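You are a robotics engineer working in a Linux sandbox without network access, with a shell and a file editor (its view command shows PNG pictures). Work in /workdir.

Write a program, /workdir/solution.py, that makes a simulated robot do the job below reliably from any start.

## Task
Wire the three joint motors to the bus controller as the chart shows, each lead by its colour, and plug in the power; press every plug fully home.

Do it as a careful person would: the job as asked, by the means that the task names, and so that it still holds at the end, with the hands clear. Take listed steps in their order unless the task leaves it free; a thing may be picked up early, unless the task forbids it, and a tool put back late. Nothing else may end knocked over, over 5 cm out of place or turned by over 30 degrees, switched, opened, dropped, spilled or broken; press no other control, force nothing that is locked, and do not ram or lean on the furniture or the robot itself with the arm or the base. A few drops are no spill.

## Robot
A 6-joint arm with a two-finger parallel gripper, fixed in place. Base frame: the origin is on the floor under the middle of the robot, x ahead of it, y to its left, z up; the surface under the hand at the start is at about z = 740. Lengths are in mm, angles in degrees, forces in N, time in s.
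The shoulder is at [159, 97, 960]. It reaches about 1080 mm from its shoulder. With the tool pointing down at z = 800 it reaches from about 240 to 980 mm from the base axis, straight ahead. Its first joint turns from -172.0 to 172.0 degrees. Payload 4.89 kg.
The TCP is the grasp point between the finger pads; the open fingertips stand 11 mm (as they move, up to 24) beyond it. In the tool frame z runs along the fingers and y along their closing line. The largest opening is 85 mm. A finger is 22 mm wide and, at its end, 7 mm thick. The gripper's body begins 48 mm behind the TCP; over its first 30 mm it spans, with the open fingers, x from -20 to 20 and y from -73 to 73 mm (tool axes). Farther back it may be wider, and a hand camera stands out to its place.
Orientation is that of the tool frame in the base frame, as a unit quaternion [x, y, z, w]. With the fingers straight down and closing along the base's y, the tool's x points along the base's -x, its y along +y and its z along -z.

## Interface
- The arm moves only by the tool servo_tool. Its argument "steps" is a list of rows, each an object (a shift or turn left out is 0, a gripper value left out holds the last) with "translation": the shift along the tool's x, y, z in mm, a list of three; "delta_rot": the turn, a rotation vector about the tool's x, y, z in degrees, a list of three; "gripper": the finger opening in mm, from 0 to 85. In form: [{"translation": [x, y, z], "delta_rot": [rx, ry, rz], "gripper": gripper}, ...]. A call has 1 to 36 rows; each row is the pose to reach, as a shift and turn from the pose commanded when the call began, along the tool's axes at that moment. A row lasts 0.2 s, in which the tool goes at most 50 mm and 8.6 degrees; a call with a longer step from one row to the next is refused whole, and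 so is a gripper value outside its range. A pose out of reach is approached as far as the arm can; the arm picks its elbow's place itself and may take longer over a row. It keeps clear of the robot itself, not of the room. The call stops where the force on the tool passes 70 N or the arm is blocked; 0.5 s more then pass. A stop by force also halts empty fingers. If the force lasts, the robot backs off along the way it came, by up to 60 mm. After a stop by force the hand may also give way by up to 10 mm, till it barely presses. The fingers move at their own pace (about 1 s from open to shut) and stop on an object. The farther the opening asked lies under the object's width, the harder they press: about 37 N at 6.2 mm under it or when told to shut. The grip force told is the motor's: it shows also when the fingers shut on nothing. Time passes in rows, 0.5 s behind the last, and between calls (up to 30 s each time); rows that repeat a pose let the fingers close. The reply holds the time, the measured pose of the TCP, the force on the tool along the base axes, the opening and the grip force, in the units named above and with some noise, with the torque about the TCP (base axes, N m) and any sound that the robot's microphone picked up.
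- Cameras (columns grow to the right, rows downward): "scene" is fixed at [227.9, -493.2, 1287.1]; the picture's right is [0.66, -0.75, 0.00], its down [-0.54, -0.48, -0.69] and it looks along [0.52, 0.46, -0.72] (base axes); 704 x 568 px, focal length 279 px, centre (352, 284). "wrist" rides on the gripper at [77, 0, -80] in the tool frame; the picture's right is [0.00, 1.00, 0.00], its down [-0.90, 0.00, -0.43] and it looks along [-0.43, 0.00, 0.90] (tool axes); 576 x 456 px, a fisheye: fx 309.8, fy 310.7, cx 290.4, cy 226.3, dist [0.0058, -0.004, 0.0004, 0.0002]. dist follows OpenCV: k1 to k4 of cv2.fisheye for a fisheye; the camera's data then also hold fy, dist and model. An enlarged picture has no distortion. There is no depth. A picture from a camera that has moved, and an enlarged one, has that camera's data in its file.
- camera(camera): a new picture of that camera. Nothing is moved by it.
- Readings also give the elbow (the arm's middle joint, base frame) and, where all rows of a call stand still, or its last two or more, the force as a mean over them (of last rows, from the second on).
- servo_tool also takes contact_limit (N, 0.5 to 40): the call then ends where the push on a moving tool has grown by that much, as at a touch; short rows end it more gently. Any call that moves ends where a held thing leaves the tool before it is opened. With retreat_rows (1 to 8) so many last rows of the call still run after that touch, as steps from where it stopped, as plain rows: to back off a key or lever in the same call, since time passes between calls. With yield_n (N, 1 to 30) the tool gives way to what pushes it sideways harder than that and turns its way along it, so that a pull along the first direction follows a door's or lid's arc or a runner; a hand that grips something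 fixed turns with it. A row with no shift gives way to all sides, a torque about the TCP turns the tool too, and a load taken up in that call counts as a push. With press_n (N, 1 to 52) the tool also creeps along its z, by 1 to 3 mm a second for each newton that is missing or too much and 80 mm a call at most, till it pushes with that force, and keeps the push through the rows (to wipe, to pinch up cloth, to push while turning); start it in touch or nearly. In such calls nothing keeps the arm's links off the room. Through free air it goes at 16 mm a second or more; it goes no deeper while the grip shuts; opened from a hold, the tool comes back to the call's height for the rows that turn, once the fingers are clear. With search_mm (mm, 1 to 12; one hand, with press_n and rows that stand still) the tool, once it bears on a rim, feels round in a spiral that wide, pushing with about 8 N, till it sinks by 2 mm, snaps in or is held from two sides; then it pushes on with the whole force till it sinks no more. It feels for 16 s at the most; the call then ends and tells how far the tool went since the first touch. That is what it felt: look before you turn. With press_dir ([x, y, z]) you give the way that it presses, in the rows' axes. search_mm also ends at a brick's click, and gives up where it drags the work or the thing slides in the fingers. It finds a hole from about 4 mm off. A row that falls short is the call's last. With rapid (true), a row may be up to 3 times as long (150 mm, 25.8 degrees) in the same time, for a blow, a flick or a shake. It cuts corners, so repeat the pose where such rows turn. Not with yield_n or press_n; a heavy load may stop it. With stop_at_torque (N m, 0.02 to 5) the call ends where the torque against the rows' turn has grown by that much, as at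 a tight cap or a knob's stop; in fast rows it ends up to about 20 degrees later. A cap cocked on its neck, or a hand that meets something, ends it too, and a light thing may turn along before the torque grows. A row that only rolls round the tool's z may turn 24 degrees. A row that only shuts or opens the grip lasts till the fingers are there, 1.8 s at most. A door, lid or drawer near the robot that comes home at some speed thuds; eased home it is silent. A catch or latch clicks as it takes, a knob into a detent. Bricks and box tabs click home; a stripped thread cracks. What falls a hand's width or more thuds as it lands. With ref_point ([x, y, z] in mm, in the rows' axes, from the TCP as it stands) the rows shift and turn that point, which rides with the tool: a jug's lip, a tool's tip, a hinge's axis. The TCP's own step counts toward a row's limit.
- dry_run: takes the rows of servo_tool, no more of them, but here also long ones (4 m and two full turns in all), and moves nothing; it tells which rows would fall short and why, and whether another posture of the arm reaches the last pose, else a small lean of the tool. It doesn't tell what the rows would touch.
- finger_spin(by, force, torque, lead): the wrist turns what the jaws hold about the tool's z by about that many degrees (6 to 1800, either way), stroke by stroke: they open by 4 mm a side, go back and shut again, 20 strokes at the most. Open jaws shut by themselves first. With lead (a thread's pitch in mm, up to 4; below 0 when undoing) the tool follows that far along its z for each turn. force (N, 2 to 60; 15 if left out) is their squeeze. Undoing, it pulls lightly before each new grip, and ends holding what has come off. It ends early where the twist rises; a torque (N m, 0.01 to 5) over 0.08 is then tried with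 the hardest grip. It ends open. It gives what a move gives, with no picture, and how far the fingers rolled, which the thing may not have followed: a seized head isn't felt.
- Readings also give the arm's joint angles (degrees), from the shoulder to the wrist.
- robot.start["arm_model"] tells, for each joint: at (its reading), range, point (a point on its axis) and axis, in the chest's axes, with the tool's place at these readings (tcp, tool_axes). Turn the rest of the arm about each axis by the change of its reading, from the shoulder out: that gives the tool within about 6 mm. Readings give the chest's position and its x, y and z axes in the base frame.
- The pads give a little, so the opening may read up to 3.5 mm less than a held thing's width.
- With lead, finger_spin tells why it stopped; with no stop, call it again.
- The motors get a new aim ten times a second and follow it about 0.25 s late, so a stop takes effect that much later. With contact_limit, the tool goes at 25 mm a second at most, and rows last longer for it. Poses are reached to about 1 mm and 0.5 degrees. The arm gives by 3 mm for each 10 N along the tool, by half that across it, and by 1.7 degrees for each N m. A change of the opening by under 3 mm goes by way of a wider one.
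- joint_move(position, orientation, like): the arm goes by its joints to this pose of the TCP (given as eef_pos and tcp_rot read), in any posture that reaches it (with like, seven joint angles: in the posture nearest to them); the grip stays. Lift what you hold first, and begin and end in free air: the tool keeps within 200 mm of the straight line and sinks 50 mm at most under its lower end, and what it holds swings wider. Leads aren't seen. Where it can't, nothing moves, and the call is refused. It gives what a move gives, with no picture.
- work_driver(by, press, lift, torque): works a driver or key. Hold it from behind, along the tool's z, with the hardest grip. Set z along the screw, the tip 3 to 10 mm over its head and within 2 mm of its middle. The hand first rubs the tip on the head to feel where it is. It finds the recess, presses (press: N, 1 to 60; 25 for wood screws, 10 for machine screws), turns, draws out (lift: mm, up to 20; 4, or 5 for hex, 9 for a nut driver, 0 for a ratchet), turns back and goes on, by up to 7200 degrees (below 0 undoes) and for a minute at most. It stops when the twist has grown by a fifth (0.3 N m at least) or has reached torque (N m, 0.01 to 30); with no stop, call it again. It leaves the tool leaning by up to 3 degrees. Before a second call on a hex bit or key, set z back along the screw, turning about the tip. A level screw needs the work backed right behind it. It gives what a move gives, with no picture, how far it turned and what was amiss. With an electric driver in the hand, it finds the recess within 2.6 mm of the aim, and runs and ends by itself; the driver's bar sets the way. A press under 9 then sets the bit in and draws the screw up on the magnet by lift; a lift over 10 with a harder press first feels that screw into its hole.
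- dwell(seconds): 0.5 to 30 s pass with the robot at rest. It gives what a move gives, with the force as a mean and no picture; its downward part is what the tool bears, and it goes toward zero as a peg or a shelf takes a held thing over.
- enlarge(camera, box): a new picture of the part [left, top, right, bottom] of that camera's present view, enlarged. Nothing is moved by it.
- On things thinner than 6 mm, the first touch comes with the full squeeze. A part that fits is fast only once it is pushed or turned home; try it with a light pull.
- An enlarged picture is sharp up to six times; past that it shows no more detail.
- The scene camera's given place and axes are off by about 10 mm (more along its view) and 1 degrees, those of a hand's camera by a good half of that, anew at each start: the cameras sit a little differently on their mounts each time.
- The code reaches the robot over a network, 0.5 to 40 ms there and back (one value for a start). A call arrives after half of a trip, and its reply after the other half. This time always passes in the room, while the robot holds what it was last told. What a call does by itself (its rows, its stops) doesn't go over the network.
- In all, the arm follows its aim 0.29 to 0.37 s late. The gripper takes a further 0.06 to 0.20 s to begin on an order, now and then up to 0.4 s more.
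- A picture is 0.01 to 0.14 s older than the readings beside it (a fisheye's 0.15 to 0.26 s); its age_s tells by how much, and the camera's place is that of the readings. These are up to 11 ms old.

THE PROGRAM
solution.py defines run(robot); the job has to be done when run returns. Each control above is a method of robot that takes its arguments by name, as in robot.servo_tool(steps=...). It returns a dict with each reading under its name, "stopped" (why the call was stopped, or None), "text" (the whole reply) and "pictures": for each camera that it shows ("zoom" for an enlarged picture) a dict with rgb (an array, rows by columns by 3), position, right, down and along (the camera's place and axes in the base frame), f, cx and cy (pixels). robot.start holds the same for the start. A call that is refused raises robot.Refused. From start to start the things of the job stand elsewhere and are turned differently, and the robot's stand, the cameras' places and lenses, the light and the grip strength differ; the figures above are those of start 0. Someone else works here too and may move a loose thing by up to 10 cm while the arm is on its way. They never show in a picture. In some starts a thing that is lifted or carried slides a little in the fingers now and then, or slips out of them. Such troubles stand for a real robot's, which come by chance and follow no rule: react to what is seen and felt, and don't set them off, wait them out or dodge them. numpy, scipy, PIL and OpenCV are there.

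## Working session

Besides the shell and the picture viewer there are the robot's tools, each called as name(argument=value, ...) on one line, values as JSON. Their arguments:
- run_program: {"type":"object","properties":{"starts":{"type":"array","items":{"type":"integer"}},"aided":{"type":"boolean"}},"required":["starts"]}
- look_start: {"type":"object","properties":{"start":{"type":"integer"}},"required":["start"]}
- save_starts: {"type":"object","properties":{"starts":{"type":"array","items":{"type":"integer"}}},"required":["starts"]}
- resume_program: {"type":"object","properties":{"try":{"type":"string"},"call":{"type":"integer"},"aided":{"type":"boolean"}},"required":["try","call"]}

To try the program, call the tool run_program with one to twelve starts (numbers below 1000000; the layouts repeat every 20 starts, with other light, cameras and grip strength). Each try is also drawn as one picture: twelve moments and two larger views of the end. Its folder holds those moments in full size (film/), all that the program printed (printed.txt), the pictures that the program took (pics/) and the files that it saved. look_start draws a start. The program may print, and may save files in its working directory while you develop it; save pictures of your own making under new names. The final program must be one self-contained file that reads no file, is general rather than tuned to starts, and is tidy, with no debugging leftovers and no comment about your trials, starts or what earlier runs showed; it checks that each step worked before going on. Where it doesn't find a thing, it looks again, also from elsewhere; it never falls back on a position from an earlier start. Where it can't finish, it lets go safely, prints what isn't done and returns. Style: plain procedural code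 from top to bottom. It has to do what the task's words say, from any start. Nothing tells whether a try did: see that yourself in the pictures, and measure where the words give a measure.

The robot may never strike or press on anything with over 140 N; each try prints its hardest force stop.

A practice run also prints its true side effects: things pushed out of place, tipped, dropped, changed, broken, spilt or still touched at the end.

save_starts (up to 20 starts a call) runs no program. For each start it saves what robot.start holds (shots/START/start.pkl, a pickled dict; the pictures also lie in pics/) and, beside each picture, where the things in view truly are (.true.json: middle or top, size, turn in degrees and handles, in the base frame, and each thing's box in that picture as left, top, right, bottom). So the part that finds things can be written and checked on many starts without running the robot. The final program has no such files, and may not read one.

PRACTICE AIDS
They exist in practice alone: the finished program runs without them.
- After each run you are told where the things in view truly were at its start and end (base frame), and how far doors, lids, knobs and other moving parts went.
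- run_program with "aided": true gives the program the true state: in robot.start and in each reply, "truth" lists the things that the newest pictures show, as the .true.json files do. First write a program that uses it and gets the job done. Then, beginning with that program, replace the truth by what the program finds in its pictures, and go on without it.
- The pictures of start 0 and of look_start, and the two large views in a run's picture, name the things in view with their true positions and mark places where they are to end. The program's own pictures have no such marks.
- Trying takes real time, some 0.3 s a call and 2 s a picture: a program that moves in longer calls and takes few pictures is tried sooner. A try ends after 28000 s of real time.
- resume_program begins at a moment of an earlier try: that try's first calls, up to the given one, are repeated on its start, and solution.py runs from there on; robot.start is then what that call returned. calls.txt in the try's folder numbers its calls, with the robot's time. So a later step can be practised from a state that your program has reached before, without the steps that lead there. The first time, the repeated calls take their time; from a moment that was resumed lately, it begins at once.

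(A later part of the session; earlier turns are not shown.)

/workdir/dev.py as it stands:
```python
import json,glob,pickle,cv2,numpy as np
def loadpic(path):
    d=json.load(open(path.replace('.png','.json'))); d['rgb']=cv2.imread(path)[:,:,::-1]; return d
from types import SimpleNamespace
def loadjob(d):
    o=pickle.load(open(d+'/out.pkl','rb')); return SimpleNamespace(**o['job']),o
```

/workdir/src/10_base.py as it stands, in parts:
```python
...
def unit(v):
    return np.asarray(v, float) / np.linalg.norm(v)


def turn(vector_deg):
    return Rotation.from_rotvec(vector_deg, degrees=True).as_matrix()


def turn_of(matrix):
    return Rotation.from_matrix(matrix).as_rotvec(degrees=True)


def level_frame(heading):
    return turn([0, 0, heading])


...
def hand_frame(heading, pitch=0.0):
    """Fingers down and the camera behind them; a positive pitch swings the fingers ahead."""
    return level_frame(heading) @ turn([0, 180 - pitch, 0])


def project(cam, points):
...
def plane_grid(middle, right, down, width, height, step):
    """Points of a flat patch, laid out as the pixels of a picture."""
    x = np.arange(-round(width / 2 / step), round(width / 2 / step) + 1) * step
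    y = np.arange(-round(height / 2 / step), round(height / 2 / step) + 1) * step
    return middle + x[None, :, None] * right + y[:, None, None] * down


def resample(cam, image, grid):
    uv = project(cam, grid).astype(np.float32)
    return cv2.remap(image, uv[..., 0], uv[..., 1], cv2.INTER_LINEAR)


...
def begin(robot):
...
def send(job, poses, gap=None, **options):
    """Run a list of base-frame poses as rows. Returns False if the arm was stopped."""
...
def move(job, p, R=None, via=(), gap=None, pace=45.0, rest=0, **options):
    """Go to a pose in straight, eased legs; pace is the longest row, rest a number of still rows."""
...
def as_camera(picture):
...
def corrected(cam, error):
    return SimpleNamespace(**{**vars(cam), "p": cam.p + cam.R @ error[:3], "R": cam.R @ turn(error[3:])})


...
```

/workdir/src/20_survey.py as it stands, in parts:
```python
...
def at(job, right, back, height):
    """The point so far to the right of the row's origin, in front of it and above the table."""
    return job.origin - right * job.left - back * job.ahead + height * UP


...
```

View /workdir/tmp/a.png

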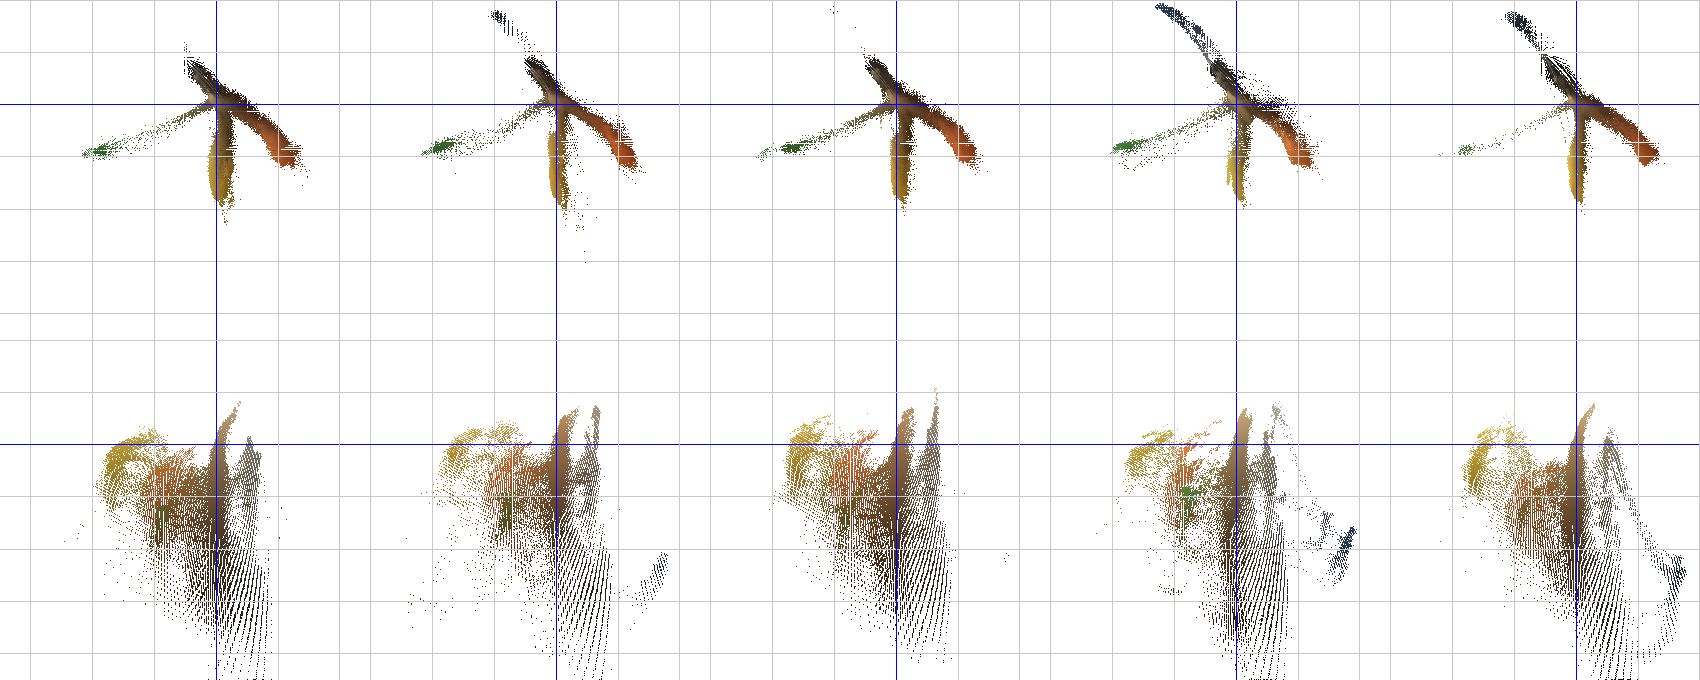

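```bash
cd /workdir; cat > src/30_plugs.py <<'E'

# ---------------------------------------------------------------- seeing plugs

def ramp(x, low, high):
    return np.clip((x - low) / (high - low), 0, 1)


def paints(job, cam):
    """How surely each pixel shows each lead's colour or bare metal, judged against the table top."""
    if not hasattr(cam, "paint"):
        rgb = cv2.GaussianBlur(cam.rgb.astype(np.float32), (0, 0), 0.6 if cam.dist is not None else 1.0)
        r, g, b = cv2.split(np.log((rgb + 6) / (job.wood + 6)).astype(np.float32))
        red, blue, light = r - g, b - g, (r + g + b) / 3
        grey = ramp(blue - red, 0.1, 0.26) * ramp(blue, -0.02, 0.08) * ramp(-blue, -0.7, -0.55)
        cam.paint = {
            "orange": ramp(red, 0.16, 0.3) * ramp(-blue, 0.02, 0.16) * ramp(r, -0.75, -0.45),
            "yellow": ramp(-blue - 1.3 * abs(red), 0.1, 0.28) * ramp(g, -0.75, -0.45),
            "green": ramp(-red - 0.3 * abs(blue), 0.12, 0.35) * ramp(-blue, -0.1, 0.05),
            "black": grey * ramp(-light, 0.35, 0.6),
            "metal": grey * ramp(light, -0.95, -0.65)}
    return cam.paint


def ring(x, radius):
    angles = np.arange(16) * np.pi / 8
    return np.column_stack([np.full(16, x), radius * np.cos(angles), radius * np.sin(angles)])


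def block(low, high):
    return np.array([[x, y, z] for x in (low[0], high[0]) for y in (low[1], high[1]) for z in (low[2], high[2])], float)


def plug_parts(colour):
    """Corner points of the plug's convex parts, about the middle of its body."""
    half = np.array([BODY_LENGTH, BODY_WIDTH, BODY_HEIGHT]) / 2
    outward = np.array([unit(v) for v in np.ndindex(2, 2, 2) if any(v)])
    body = (block(-np.ones(3), np.ones(3))[:, None] * (half - BODY_ROUND + BODY_ROUND * outward)).reshape(-1, 3)
    boot = np.vstack([ring(-half[0], BOOT[0]), ring(-half[0] - BOOT[2], BOOT[1])])
    tip = half[0] + NOSE_LENGTH[colour == "black"]
    if colour == "black":
        nose = np.vstack([ring(half[0], BARREL[0]), ring(tip - BARREL[1], BARREL[0]), ring(tip, BARREL[2])])
    else:
        w, h, c = NOSE
        nose = np.vstack([block([half[0], -w, -h], [tip - c, w, h]), block([tip, c - w, c - h], [tip, w - c, h - c])])
    return body, boot, nose


def inside(hull, pixels, margin):
    return np.array([cv2.pointPolygonTest(hull, (float(u), float(v)), True) > -margin for u, v in pixels], bool)


def outline(cam, plug):
    """Points on the plug's outline (in its own frame), their normals in the picture, and which are metal."""
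    parts = plug_parts(plug.colour)
    pixels = [project(cam, plug.p + part @ plug.R.T).astype(np.float32) for part in parts]
    orders = [cv2.convexHull(uv, returnPoints=False)[:, 0] for uv in pixels]
    per_mm = cam.f[0] / np.linalg.norm(plug.p - cam.p)
    points, normals, metal = [], [], []
    for k, hidden_by in enumerate((1, 0, 0)):
        corner, uv = parts[k][orders[k]], pixels[k][orders[k]]
        corner, uv = np.vstack([corner, corner[:1]]), np.vstack([uv, uv[:1]])
        sides = np.diff(uv, axis=0)
        run = np.r_[0, np.cumsum(np.linalg.norm(sides, axis=1))]
        spots = np.arange(0.5 * per_mm, run[-1], 0.9 * per_mm)
        side = np.searchsorted(run, spots, side="right") - 1
        local = np.column_stack([np.interp(spots, run, corner[:, axis]) for axis in range(3)])
        normal = sides[side][:, ::-1] * [1, -1] / np.diff(run)[side, None]
        keep = ~inside(pixels[hidden_by][orders[hidden_by]], project(cam, plug.p + local @ plug.R.T), 0.8 * per_mm)
        if k == 1:
            keep &= local[:, 0] > local[:, 0].min() + 1.5
        points.append(local[keep]), normals.append(normal[keep]), metal.append(np.full(keep.sum(), k == 2))
    return np.vstack(points), np.vstack(normals), np.concatenate(metal), per_mm


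def find_edges(job, cam, plug, reach):
    """For each outline point, the nearest edge of the right paint along its normal."""
    points, normals, metal, per_mm = outline(cam, plug)
    if plug.held:
        clear = between_fingers(job, cam, plug.p + points @ plug.R.T)
        points, normals, metal = points[clear], normals[clear], metal[clear]
    start = project(cam, plug.p + points @ plug.R.T)
    step, lag = 0.1, 6
    offsets = np.arange(-round(reach / step) - lag, round(reach / step) + lag + 1) * step
    uv = (start[:, None] + normals[:, None] * offsets[None, :, None] * per_mm).astype(np.float32)

    def along(image):
        return cv2.remap(image, uv[..., 0], uv[..., 1], cv2.INTER_LINEAR, borderMode=cv2.BORDER_REPLICATE)

    paint = paints(job, cam)
    own = np.where(metal[:, None], along(paint["metal"]), along(paint[plug.colour]))
    drop = np.maximum(own[:, :-2 * lag] - own[:, 2 * lag:], 0)
    colours = along(np.sqrt(cam.rgb.astype(np.float32)))
    sharp = np.linalg.norm(colours[:, lag + 2:2 - lag] - colours[:, lag - 2:-2 - lag], axis=2)
    score = sharp * drop * (1 - 0.3 * (offsets[lag:-lag] / reach) ** 2)
    best = score.argmax(1)
    near = abs(np.arange(score.shape[1]) - best[:, None]) <= 3
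    weight = near * (sharp * ramp(drop, 0, 0.3)) ** 3 + 1e-9
    offset = (weight * offsets[lag:-lag]).sum(1) / weight.sum(1)
    rows = np.arange(len(best))
    sure = ramp(drop[rows, best], 0.2, 0.6) * ramp(sharp[rows, best], 0.4, 1.2)
    return SimpleNamespace(points=points, normals=normals, metal=metal, per_mm=per_mm, offset=offset, sure=sure,
                           pixels=start + normals * offset[:, None] * per_mm)


def between_fingers(job, cam, points):
    """Which points the camera sees past the shut fingers."""
    eye, spots = (cam.p - job.p) @ job.R, (points - job.p) @ job.R
    share = np.clip((FINGER_WIDTH / 2 - spots[:, 0]) / (eye[0] - spots[:, 0]), 0, 1)
    crossing = spots + share[:, None] * (eye - spots)
    return (share == 0) | (abs(crossing[:, 1]) < job.gap / 2 - 0.2)


def shifted(plug, change):
    return SimpleNamespace(**{**vars(plug), "p": plug.p + plug.R @ change[:3], "R": plug.R @ turn(change[3:])})


def fit_plug(job, views, guess, spread, reaches=(4, 2.5, 1.2, 0.7, 0.7)):
    """Fit the plug's outline to the views; spread says how far each coordinate may stray from the guess."""
    change = np.zeros(6)
    for reach in reaches:
        edges = [find_edges(job, cam, shifted(guess, change), reach) for cam in views]

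        def misfit(x):
            plug = shifted(guess, x)
            misses = [((project(cam, plug.p + e.points @ plug.R.T) - e.pixels) * e.normals).sum(1) / e.per_mm * e.sure
                      for cam, e in zip(views, edges)]
            return np.concatenate([*misses, 0.3 * x / spread])

        change = least_squares(misfit, change, loss="cauchy", f_scale=0.2 * reach, max_nfev=15).x
    plug = shifted(guess, change)
    edges = [find_edges(job, cam, plug, 0.7) for cam in views]
    plug.support = float(np.concatenate([(e.sure * (abs(e.offset) < 0.4))[~e.metal] for e in edges]).mean())
    plug.edges = edges
    return plug

E
cat > src/05_dims.py <<'E'
BODY_LENGTH, BODY_WIDTH, BODY_HEIGHT, BODY_ROUND = 28.0, 15.0, 13.0, 1.2
BOOT = [4.2, 2.9, 11.0]
NOSE_LENGTH = [12.0, 9.5]
NOSE = [6.0, 4.2, 1.2]
BARREL = [2.75, 2.0, 1.2]
FINGER_WIDTH = 22.0
E
cat src/10_base.py src/05_dims.py src/20_survey.py src/30_plugs.py > solution.py
cat >> dev.py <<'E'
def draw_fit(S,cam,plug,e=None,size=None):
    im=cam.rgb[:,:,::-1].copy()
    pts,_,_,_=S.outline(cam,plug)
    for u,v in S.project(cam,plug.p+pts@plug.R.T): cv2.circle(im,(int(u*16),int(v*16)),20,(255,0,255),-1,cv2.LINE_AA,4)
    if e is not None:
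        for (u,v),w in zip(e.pixels,e.sure):
            if w>0.3: cv2.circle(im,(int(u*16),int(v*16)),16,(255,255,0),-1,cv2.LINE_AA,4)
    im=im[::-1,::-1]
    return cv2.resize(im,(size,size),interpolation=cv2.INTER_AREA) if size else im
def woodof(S,job,cam):
    return np.median(S.resample(cam,cam.rgb,S.plane_grid(S.at(job,200,160,0),-job.left,-job.ahead,400,200,2)).reshape(-1,3),0)
E
cat > t_fit.py <<'E'
import solution as S
from solution import *
from dev import *
import time
data=[]
for d in ['runs/007_start9','runs/007_start10','runs/008_start1','runs/008_start11']:
    job,o=loadjob(d); job.wood=woodof(S,job,o['over'][0])
    for t,vs in o['close']:
        g=SimpleNamespace(colour=t['name'].split()[0],held=False,p=np.array(t['centre'])+[1.5,-1,0],R=level_frame(t['yaw']+95))
        t0=time.time(); p=fit_plug(job,vs,g,np.array([10,10,10,30,30,30]))
        print(d[-2:],g.colour,t['tilt'],((p.p-t['centre'])@p.R).round(1),round(p.p[2],2),turn_of(level_frame(t['yaw']+90).T@p.R).round(1),round(p.support,2),round(time.time()-t0,2))
        data.append((job,vs,p))
# oblique views of start 0
o=pickle.load(open('runs/004_start0/out.pkl','rb')); x,_=pickle.load(open('tmp/cal0.pkl','rb'))
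x=np.array([2.6,-5.25,5.46,0.11,-0.17,-0.62]); job=SimpleNamespace(wood=np.array([168,130,88.]))
for n,col,P,h in (('o','orange',[568,-228,746.5],-46),('b','black',[638,-203,746.5],-47)):
    vs=[corrected(as_camera(o[f'{n}z{k}']['pictures']['zoom']),x) for k in range(3)]
    p=fit_plug(job,vs,SimpleNamespace(colour=col,held=False,p=np.array(P),R=level_frame(h)),np.array([10,10,10,30,30,30]))
    print(col,p.p.round(2),turn_of(p.R).round(1),p.support); data.append((job,vs,p))
ims=[draw_fit(S,c,p,e)[90:490,90:490] for j,vs,p in data[-2:] for c,e in zip(vs,p.edges)]
cv2.imwrite('tmp/a.png',np.vstack([np.hstack(ims[:3]),np.hstack(ims[3:])]))
pickle.dump(data,open('tmp/fitdata.pkl','wb'))
E
python3 t_fit.py
```

```text
t9 black 90 [-0.2 -0.4 -1.1] 744.82 [ 3.5 -5.2  0.7] 0.67 0.26
t9 orange 90 [-1.9 -0.5  0.1] 746.09 [-0.5 -0.9 -0. ] 1.0 0.14
t9 yellow 90 [-1.3 -1.2  0.6] 746.56 [-1.3 -0.7 -0.6] 0.97 0.21
t9 orange 90 [-1.  -0.7  0.3] 746.25 [ 0.2 -0.6 -0.3] 1.0 0.22
10 black 90 [1.5 0.2 0.1] 746.12 [-0.7 -1.   0.1] 0.59 0.4
10 orange 90 [-0.5  0.   0.1] 746.11 [ 1.  -1.5 -0.7] 1.0 0.21
10 yellow 88 [-1.7  0.3  0.1] 747.12 [ 1.1  2.  -0.5] 1.0 0.24
10 orange 90 [-1.   0.6 -0.1] 745.93 [ 0.6 -1.4 -0.8] 0.96 0.26
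t1 black 90 [-0.1  0.5 -0.7] 745.36 [ 3.3 -4.9  0.2] 0.85 0.5
t1 orange 90 [-2.6  0.5 -0.3] 745.65 [ 2.4 -1.3  0.3] 0.99 0.24
t1 yellow 90 [-2.7 -0.3  0.5] 746.42 [-0.3 -1.1  0.4] 1.0 0.24
t1 orange 90 [-2.3 -0.6  0. ] 745.94 [-0.4 -1.6 -0.4] 1.0 0.24
11 orange 90 [-1.5  0.1 -0.1] 745.89 [-0.1 -0.8 -0.1] 1.0 0.38
11 black 90 [ 0.3 -0.2 -0.6] 745.37 [-1.4 -1.9  0.3] 0.85 0.25
11 orange 90 [-1.9 -0.5 -0.2] 745.72 [ 0.  -1.2 -0.1] 0.99 0.24
11 yellow 90 [-2.1 -0.4  0.2] 746.12 [-0.4 -1.  -0.1] 1.0 0.26
orange [ 566.5  -226.04  745.75] [ -3.4   2.1 -45.8] 0.692307710647583
black [ 638.32 -202.86  744.97] [ -5.5   3.6 -47.9] 0.3902357220649719
```

View /workdir/tmp/a.png

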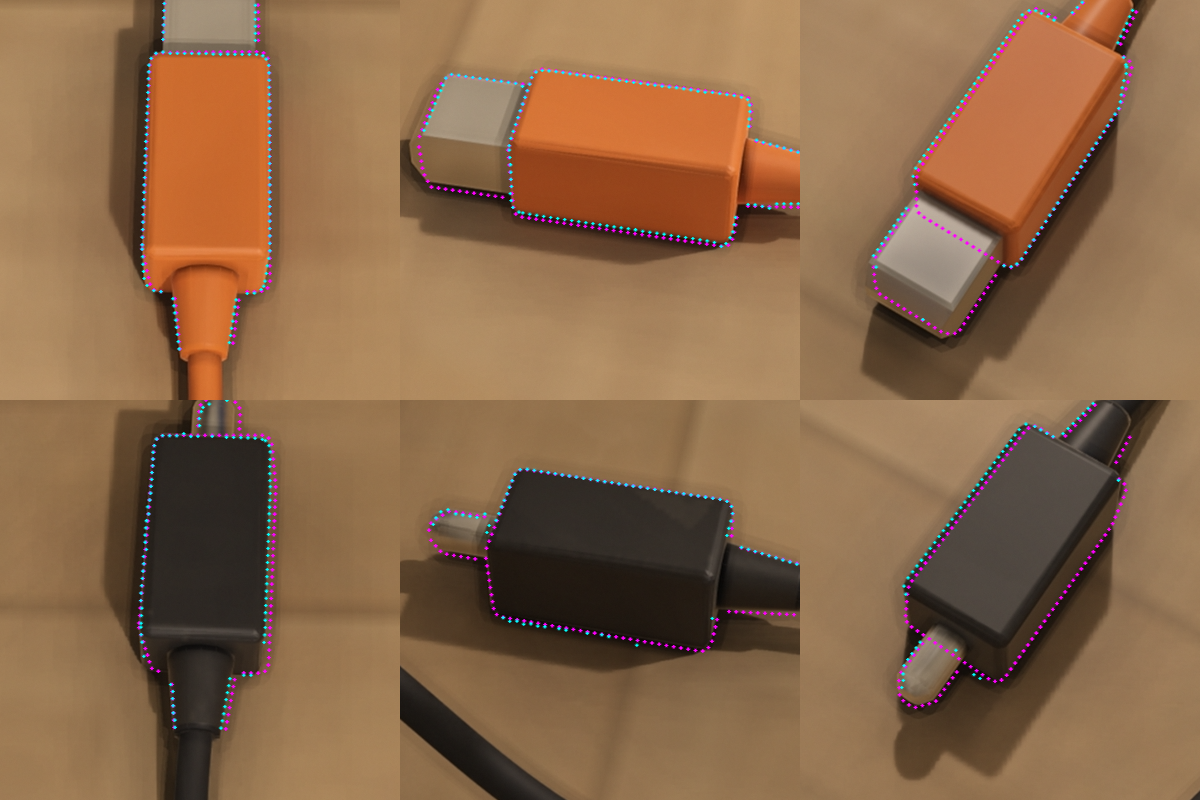

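```bash
cd /workdir; sed -i 's/"black": grey \* ramp(-light, 0.35, 0.6),/"black": ramp(blue - red - 0.25 * light, 0.2, 0.42) * ramp(-light, 0.35, 0.6) * not_blue,/; s/grey = ramp(blue - red, 0.1, 0.26) \* ramp(blue, -0.02, 0.08) \* ramp(-blue, -0.7, -0.55)/not_blue = ramp(blue, -0.15, -0.03) * ramp(-blue, -0.7, -0.55)/; s/"metal": grey \* ramp(light, -0.95, -0.65)/"metal": ramp(blue - red, 0.1, 0.26) * ramp(light, -0.95, -0.65) * not_blue/; s/not_blue/plain/g' src/30_plugs.py
cat src/10_base.py src/05_dims.py src/20_survey.py src/30_plugs.py > solution.py
cat > t_dims.py <<'E'
import solution as S
from solution import *
from dev import *
data=pickle.load(open('tmp/fitdata.pkl','rb'))
def setd(d):
    S.BODY_LENGTH,S.BODY_WIDTH,S.BODY_HEIGHT,S.BODY_ROUND=d[:4]; S.BOOT[:]=d[4:7]; S.NOSE_LENGTH[:]=d[7:9]; S.NOSE[:]=d[9:12]; S.BARREL[:]=d[12:15]
d0=np.array([28,15,13,1.2,4.2,2.9,11,12,9.5,6,4.2,1.2,2.75,2,1.2]); d=d0.copy()
for _,vs,_ in data:
    for v in vs: v.__dict__.pop('paint',None)
data=[data[k] for k in (0,1,2,5,7,8,9,10,13,14,15,16,17)]
plugs=[p for _,_,p in data]
for it in range(3):
    setd(d); obs=[]
    for i,(job,vs,_) in enumerate(data):
        if i<len(data)-2: plugs[i]=fit_plug(job,vs,plugs[i],np.array([10,10,10,30,30,30]),(1.2,.7))
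        for k,c in enumerate(vs):
            q=plugs[i] if i<len(data)-2 else fit_plug(job,[c],plugs[i],np.array([1,1,1,1,1,1.]),(1.2,.7))
            e=find_edges(job,c,q,0.9); part=np.where(e.metal,2,np.where(e.points[:,0]<-d[0]/2-.3,1,0))
            obs.append((i,c,e.pixels[e.sure>.8],part[e.sure>.8],e.per_mm))
    n=len(data)
    def res(x):
        setd(x[:15]); out=[(x[:15]-d0)*0.3,x[15+6*n:]*0.5]; j=0
        for i,c,px,part,pm in obs:
            pl=shifted(plugs[i],x[15+6*i:21+6*i]); P=plug_parts(pl.colour); sh=0
            if i>=n-2: sh=x[15+6*n+2*j:17+6*n+2*j]*pm; j+=1
            for k in range(3):
                uv=project(c,pl.p+P[k]@pl.R.T)+sh; h=uv[cv2.convexHull(uv.astype(np.float32),returnPoints=False)[:,0]]
                t=np.roll(h,-1,0)-h; nn=t[:,::-1]*[1,-1]/np.linalg.norm(t,axis=1)[:,None]
                out.append(((px[part==k][:,None]-h)*nn).sum(2).max(1)/pm)
            out.append(pl.R[2,:2]*57*3)
        return np.concatenate(out)
    r=least_squares(res,np.r_[d,np.zeros(6*n+12)],loss='soft_l1',f_scale=0.1,diff_step=None,max_nfev=8); d=r.x[:15]
    plugs=[shifted(p,r.x[15+6*i:21+6*i]) for i,p in enumerate(plugs)]
    print(d.round(2),np.median(abs(r.fun)).round(3),[round(p.p[2]-getattr(j,'table',740),2) for p,(j,_,_) in zip(plugs,data)])
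E
python3 t_dims.py
```

```text
[27.88 15.02 12.78  1.33  4.18  2.65 10.98 12.57  9.12  5.89  3.79  1.52
  2.21  0.91  1.56] 0.074 [np.float64(5.08), np.float64(6.13), np.float64(6.63), np.float64(6.36), np.float64(6.14), np.float64(6.54), np.float64(6.36), np.float64(7.18), np.float64(6.51), np.float64(6.44), np.float64(6.81), np.float64(6.26), np.float64(5.73)]
[27.89 15.03 12.79  1.32  4.18  2.63 10.97 12.67  9.11  5.89  3.72  1.57
  2.04  0.91  1.5 ] 0.069 [np.float64(5.23), np.float64(6.08), np.float64(6.54), np.float64(6.24), np.float64(6.01), np.float64(6.15), np.float64(6.26), np.float64(7.16), np.float64(6.08), np.float64(6.41), np.float64(6.72), np.float64(6.06), np.float64(5.78)]
[27.89 15.02 12.84  1.32  4.18  2.63 10.97 12.78  9.09  5.89  3.67  1.66
  1.97  0.9   1.47] 0.07 [np.float64(5.24), np.float64(6.04), np.float64(6.51), np.float64(6.23), np.float64(6.0), np.float64(6.08), np.float64(6.25), np.float64(7.15), np.float64(6.06), np.float64(6.42), np.float64(6.7), np.float64(5.98), np.float64(5.84)]
```

```bash
cd /workdir; cat > src/05_dims.py <<'E'
BODY_LENGTH, BODY_WIDTH, BODY_HEIGHT, BODY_ROUND = 28.0, 15.0, 13.0, 1.3
BOOT = [4.2, 2.65, 11.0]
NOSE_LENGTH = [13.0, 10.0]
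NOSE = [5.9, 3.8, 1.7]
BARREL = [2.5, 1.8, 1.2]
FINGER_WIDTH = 22.0
E
cat > dev_x.py <<'E'

def run(robot):
    job=begin(robot); F=level_frame(-45)
    P=np.array([400,-420,800.])+F@[0,-150,0]; R=hand_frame(-45)
    def rep(n): print(n,((job.p-P)@F).round(1),((job.p-job.aim_p)@F).round(1),end=' | ')
    move(job,P+[0,0,60],R,gap=15); move(job,P,rest=2); rep('at')
    for k in range(4): send(job,[(job.aim_p,R)]*2); rep('still')
    print()
    for ax in range(3):
        for sg in (1,1,1,1,1,-1,-1,-1,-1,-1):
            send(job,[(job.aim_p+F[:,ax]*0.5*sg,R)]); rep(f'{"xyz"[ax]}{sg:+d}')
        print()
    for k in range(8): move(job,job.aim_p+F[:,0]*2,pace=1); rep('x2')
    print()
    for k in range(4): move(job,job.aim_p+F[:,0]*3,pace=1,contact_limit=5); rep('x3c')
    print()
    for g in (15,23):
        move(job,[*P[:2],775],gap=g,rest=4); move(job,[*P[:2],758],pace=1.5,contact_limit=3)
        print(g,job.p,job.gap,job.force,job.reply['stopped'])
    print(job.reply['text'])
    move(job,P)
E
cat src/10_base.py src/05_dims.py dev_x.py > solution.py
```

```text
(no output)
```

run_program(starts=[0], aided=true)

```text
start 0: the program ran to its end; ended at 67 s after 53 calls; force stops 0; side effects: none; picture: runs/009_start0/film.png
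truly, at the start (base frame, mm): orange lead middle [475.0, -196.0, 743.0]; orange plug middle [568.0, -228.0, 746.0], turned -136.0 degrees; orange plug middle [505.0, -290.0, 746.0], turned -136.0 degrees; yellow lead middle [361.0, -256.0, 744.0]; yellow plug middle [443.0, -309.0, 746.0], turned -149.0 degrees; yellow plug middle [368.0, -355.0, 747.0], turned -150.0 degrees; green lead middle [379.0, -317.0, 743.0]; green plug middle [438.0, -396.0, 746.0], turned -170.0 degrees; green plug middle [351.0, -412.0, 746.0], turned -170.0 degrees; power lead middle [627.0, -146.0, 749.0]; black plug middle [638.0, -203.0, 746.0], turned -137.0 degrees
truly, at the end (base frame, mm): orange lead middle [475.0, -196.0, 743.0]; orange plug middle [568.0, -228.0, 746.0], turned -136.0 degrees; orange plug middle [505.0, -290.0, 746.0], turned -136.0 degrees; yellow lead middle [361.0, -256.0, 744.0]; yellow plug middle [443.0, -309.0, 746.0], turned -149.0 degrees; yellow plug middle [368.0, -355.0, 747.0], turned -150.0 degrees; green lead middle [379.0, -317.0, 743.0]; green plug middle [438.0, -396.0, 746.0], turned -170.0 degrees; green plug middle [351.0, -412.0, 746.0], turned -170.0 degrees; power lead middle [627.0, -146.0, 749.0]; black plug middle [638.0, -203.0, 746.0], turned -137.0 degrees; wiring chart middle [728.0, -631.0, 873.0], turned -148.0 degrees
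.7 -0.2 -0.1] | x+1 [ 1.8 -0.2 -0.3] [-0.2 -0.2 -0.3] | x+1 [ 1.8 -0.2 -0.3] [-0.7 -0.2 -0.3] | x-1 [ 1.8 -0.2 -0.3] [-0.2 -0.2 -0.3] | x-1 [ 1.8 -0.2 -0.3] [ 0.3 -0.2 -0.3] | x-1 [ 0.9 -0.1 -0.4] [-0.1 -0.1 -0.4] | x-1 [-0.2  0.  -0.3] [-0.7  0.  -0.3] | x-1 [-0.1  0.1 -0.2] [-0.1  0.1 -0.2] | 
y+1 [-0.1  0.1 -0.3] [-0.1 -0.4 -0.3] | y+1 [-0.1  0.1 -0.2] [-0.1 -0.9 -0.2] | y+1 [-0.3  0.9 -0.2] [-0.3 -0.6 -0.2] | y+1 [-0.3  0.8 -0.2] [-0.3 -1.2 -0.2] | y+1 [ 0.   1.9 -0.1] [-0.  -0.6 -0.1] | y-1 [ 0.1  1.9 -0.1] [ 0.1 -0.1 -0.1] | y-1 [-0.1  0.9  0.8] [-0.1 -0.6  0.8] | y-1 [-0.1  0.5  0.4] [-0.1 -0.5  0.4] | y-1 [-0.1  0.2 -0.4] [-0.1 -0.3 -0.4] | y-1 [-0.1  0.3 -0.1] [-0.1  0.3 -0.1] | 
z+1 [-0.1  0.2 -0.1] [-0.1  0.2 -0.6] | z+1 [0.7 0.2 0.6] [ 0.7  0.2 -0.4] | z+1 [0.6 0.2 1.5] [0.6 0.2 0. ] | z+1 [0.7 0.2 1.5] [ 0.7  0.2 -0.5] | z+1 [-0.2  0.2  2.2] [-0.2  0.2 -0.3] | z-1 [0.1 0.3 2. ] [0.1 0.3 0. ] | z-1 [0.2 0.4 1. ] [ 0.2  0.4 -0.5] | z-1 [0.2 0.4 1. ] [0.2 0.4 0. ] | z-1 [0.3 0.4 1.1] [0.3 0.4 0.6] | z-1 [0.  0.2 0.2] [0.  0.2 0.2] | 
x2 [1.8 0.1 0.1] [-0.2  0.1  0.1] | x2 [ 4.1 -0.2 -0.4] [ 0.1 -0.2 -0.4] | x2 [ 5.2 -0.   0. ] [-0.8 -0.   0. ] | x2 [ 8.1 -0.3 -0.1] [ 0.1 -0.3 -0.1] | x2 [ 9.1  0.7 -0.1] [-0.9  0.7 -0.1] | x2 [11.5  0.4 -0.1] [-0.5  0.4 -0.1] | x2 [13.9  0.   0.1] [-0.1  0.   0.1] | x2 [15.5 -0.1 -0.6] [-0.5 -0.1 -0.6] | 
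x3c [18.5 -0.1 -0.4] [-0.5 -0.1 -0.4] | x3c [22.1 -0.5  0.6] [ 0.1 -0.5  0.6] | x3c [24.8  0.2 -0.1] [-0.2  0.2 -0.1] | x3c [27.8  0.2  0.1] [-0.2  0.2  0.1] | 
15 [ 294.3 -525.7  764.2] 15.3 [ 0.6 -0.7  0.8] stopped in row 13: the force on the tool changed by as much as was asked; the commanded pose now lies on the row's line, as far along as the tool got
23 [ 293.3 -526.4  763.9] 23.2 [ 0.  -0.7  0.3] stopped in row 12: the force on the tool changed by as much as was asked; the commanded pose now lies on the row's line, as far along as the tool got
clock: 66.0
eef_pos: [293.3, -526.4, 763.9]
tcp_rot: [0.383, 0.924, 0.0, -0.001]
wrist_force: [0.0, -0.7, 0.3]
torque: [-0.04, -0.02, 0.02]
finger_gap: 23.2
finger_force: 0.0
joint angles: [-79.5, 32.1, 0.0, 111.2, 143.2, 90.1, -34.5]
elbow: [109.7, -222.6, 1319.0]
joints allow a turn about the tool's z of: [210.0, -140.0]
chest position: [0.1, 0.1, 960.1]
chest axes: [[1.0, 0.0, 0.0], [0.0, 1.0, 0.0], [0.0, 0.0, 1.0]]
stopped in row 12: the force on the tool changed by as much as was asked; the commanded pose now lies on the row's line, as far along as the tool got
```

```bash
cd /workdir; head -6 $(ls -d runs/* | tail -1)/printed.txt | sed 's/  */ /g; s/\[ /[/g'
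```

```text
at [-1. 0.1 -0.5] [-1. 0.1 -0.5] | still [-1. -0. -0.4] [-1. -0. -0.4] | still [-1. -0. -0.4] [-1. -0. -0.4] | still [-1. -0. -0.4] [-1. -0. -0.4] | still [-0.9 0. -0.4] [-0.9 0. -0.4] | 
x+1 [0.2 0. -0.4] [-0.3 0. -0.4] | x+1 [0.9 -0.3 -0.1] [-0.1 -0.3 -0.1] | x+1 [0.8 -0.2 -0.1] [-0.7 -0.2 -0.1] | x+1 [1.8 -0.2 -0.3] [-0.2 -0.2 -0.3] | x+1 [1.8 -0.2 -0.3] [-0.7 -0.2 -0.3] | x-1 [1.8 -0.2 -0.3] [-0.2 -0.2 -0.3] | x-1 [1.8 -0.2 -0.3] [0.3 -0.2 -0.3] | x-1 [0.9 -0.1 -0.4] [-0.1 -0.1 -0.4] | x-1 [-0.2 0. -0.3] [-0.7 0. -0.3] | x-1 [-0.1 0.1 -0.2] [-0.1 0.1 -0.2] | 
y+1 [-0.1 0.1 -0.3] [-0.1 -0.4 -0.3] | y+1 [-0.1 0.1 -0.2] [-0.1 -0.9 -0.2] | y+1 [-0.3 0.9 -0.2] [-0.3 -0.6 -0.2] | y+1 [-0.3 0.8 -0.2] [-0.3 -1.2 -0.2] | y+1 [0. 1.9 -0.1] [-0. -0.6 -0.1] | y-1 [0.1 1.9 -0.1] [0.1 -0.1 -0.1] | y-1 [-0.1 0.9 0.8] [-0.1 -0.6 0.8] | y-1 [-0.1 0.5 0.4] [-0.1 -0.5 0.4] | y-1 [-0.1 0.2 -0.4] [-0.1 -0.3 -0.4] | y-1 [-0.1 0.3 -0.1] [-0.1 0.3 -0.1] | 
z+1 [-0.1 0.2 -0.1] [-0.1 0.2 -0.6] | z+1 [0.7 0.2 0.6] [0.7 0.2 -0.4] | z+1 [0.6 0.2 1.5] [0.6 0.2 0. ] | z+1 [0.7 0.2 1.5] [0.7 0.2 -0.5] | z+1 [-0.2 0.2 2.2] [-0.2 0.2 -0.3] | z-1 [0.1 0.3 2. ] [0.1 0.3 0. ] | z-1 [0.2 0.4 1. ] [0.2 0.4 -0.5] | z-1 [0.2 0.4 1. ] [0.2 0.4 0. ] | z-1 [0.3 0.4 1.1] [0.3 0.4 0.6] | z-1 [0. 0.2 0.2] [0. 0.2 0.2] | 
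x2 [1.8 0.1 0.1] [-0.2 0.1 0.1] | x2 [4.1 -0.2 -0.4] [0.1 -0.2 -0.4] | x2 [5.2 -0. 0. ] [-0.8 -0. 0. ] | x2 [8.1 -0.3 -0.1] [0.1 -0.3 -0.1] | x2 [9.1 0.7 -0.1] [-0.9 0.7 -0.1] | x2 [11.5 0.4 -0.1] [-0.5 0.4 -0.1] | x2 [13.9 0. 0.1] [-0.1 0. 0.1] | x2 [15.5 -0.1 -0.6] [-0.5 -0.1 -0.6] | 
x3c [18.5 -0.1 -0.4] [-0.5 -0.1 -0.4] | x3c [22.1 -0.5 0.6] [0.1 -0.5 0.6] | x3c [24.8 0.2 -0.1] [-0.2 0.2 -0.1] | x3c [27.8 0.2 0.1] [-0.2 0.2 0.1] | 
```

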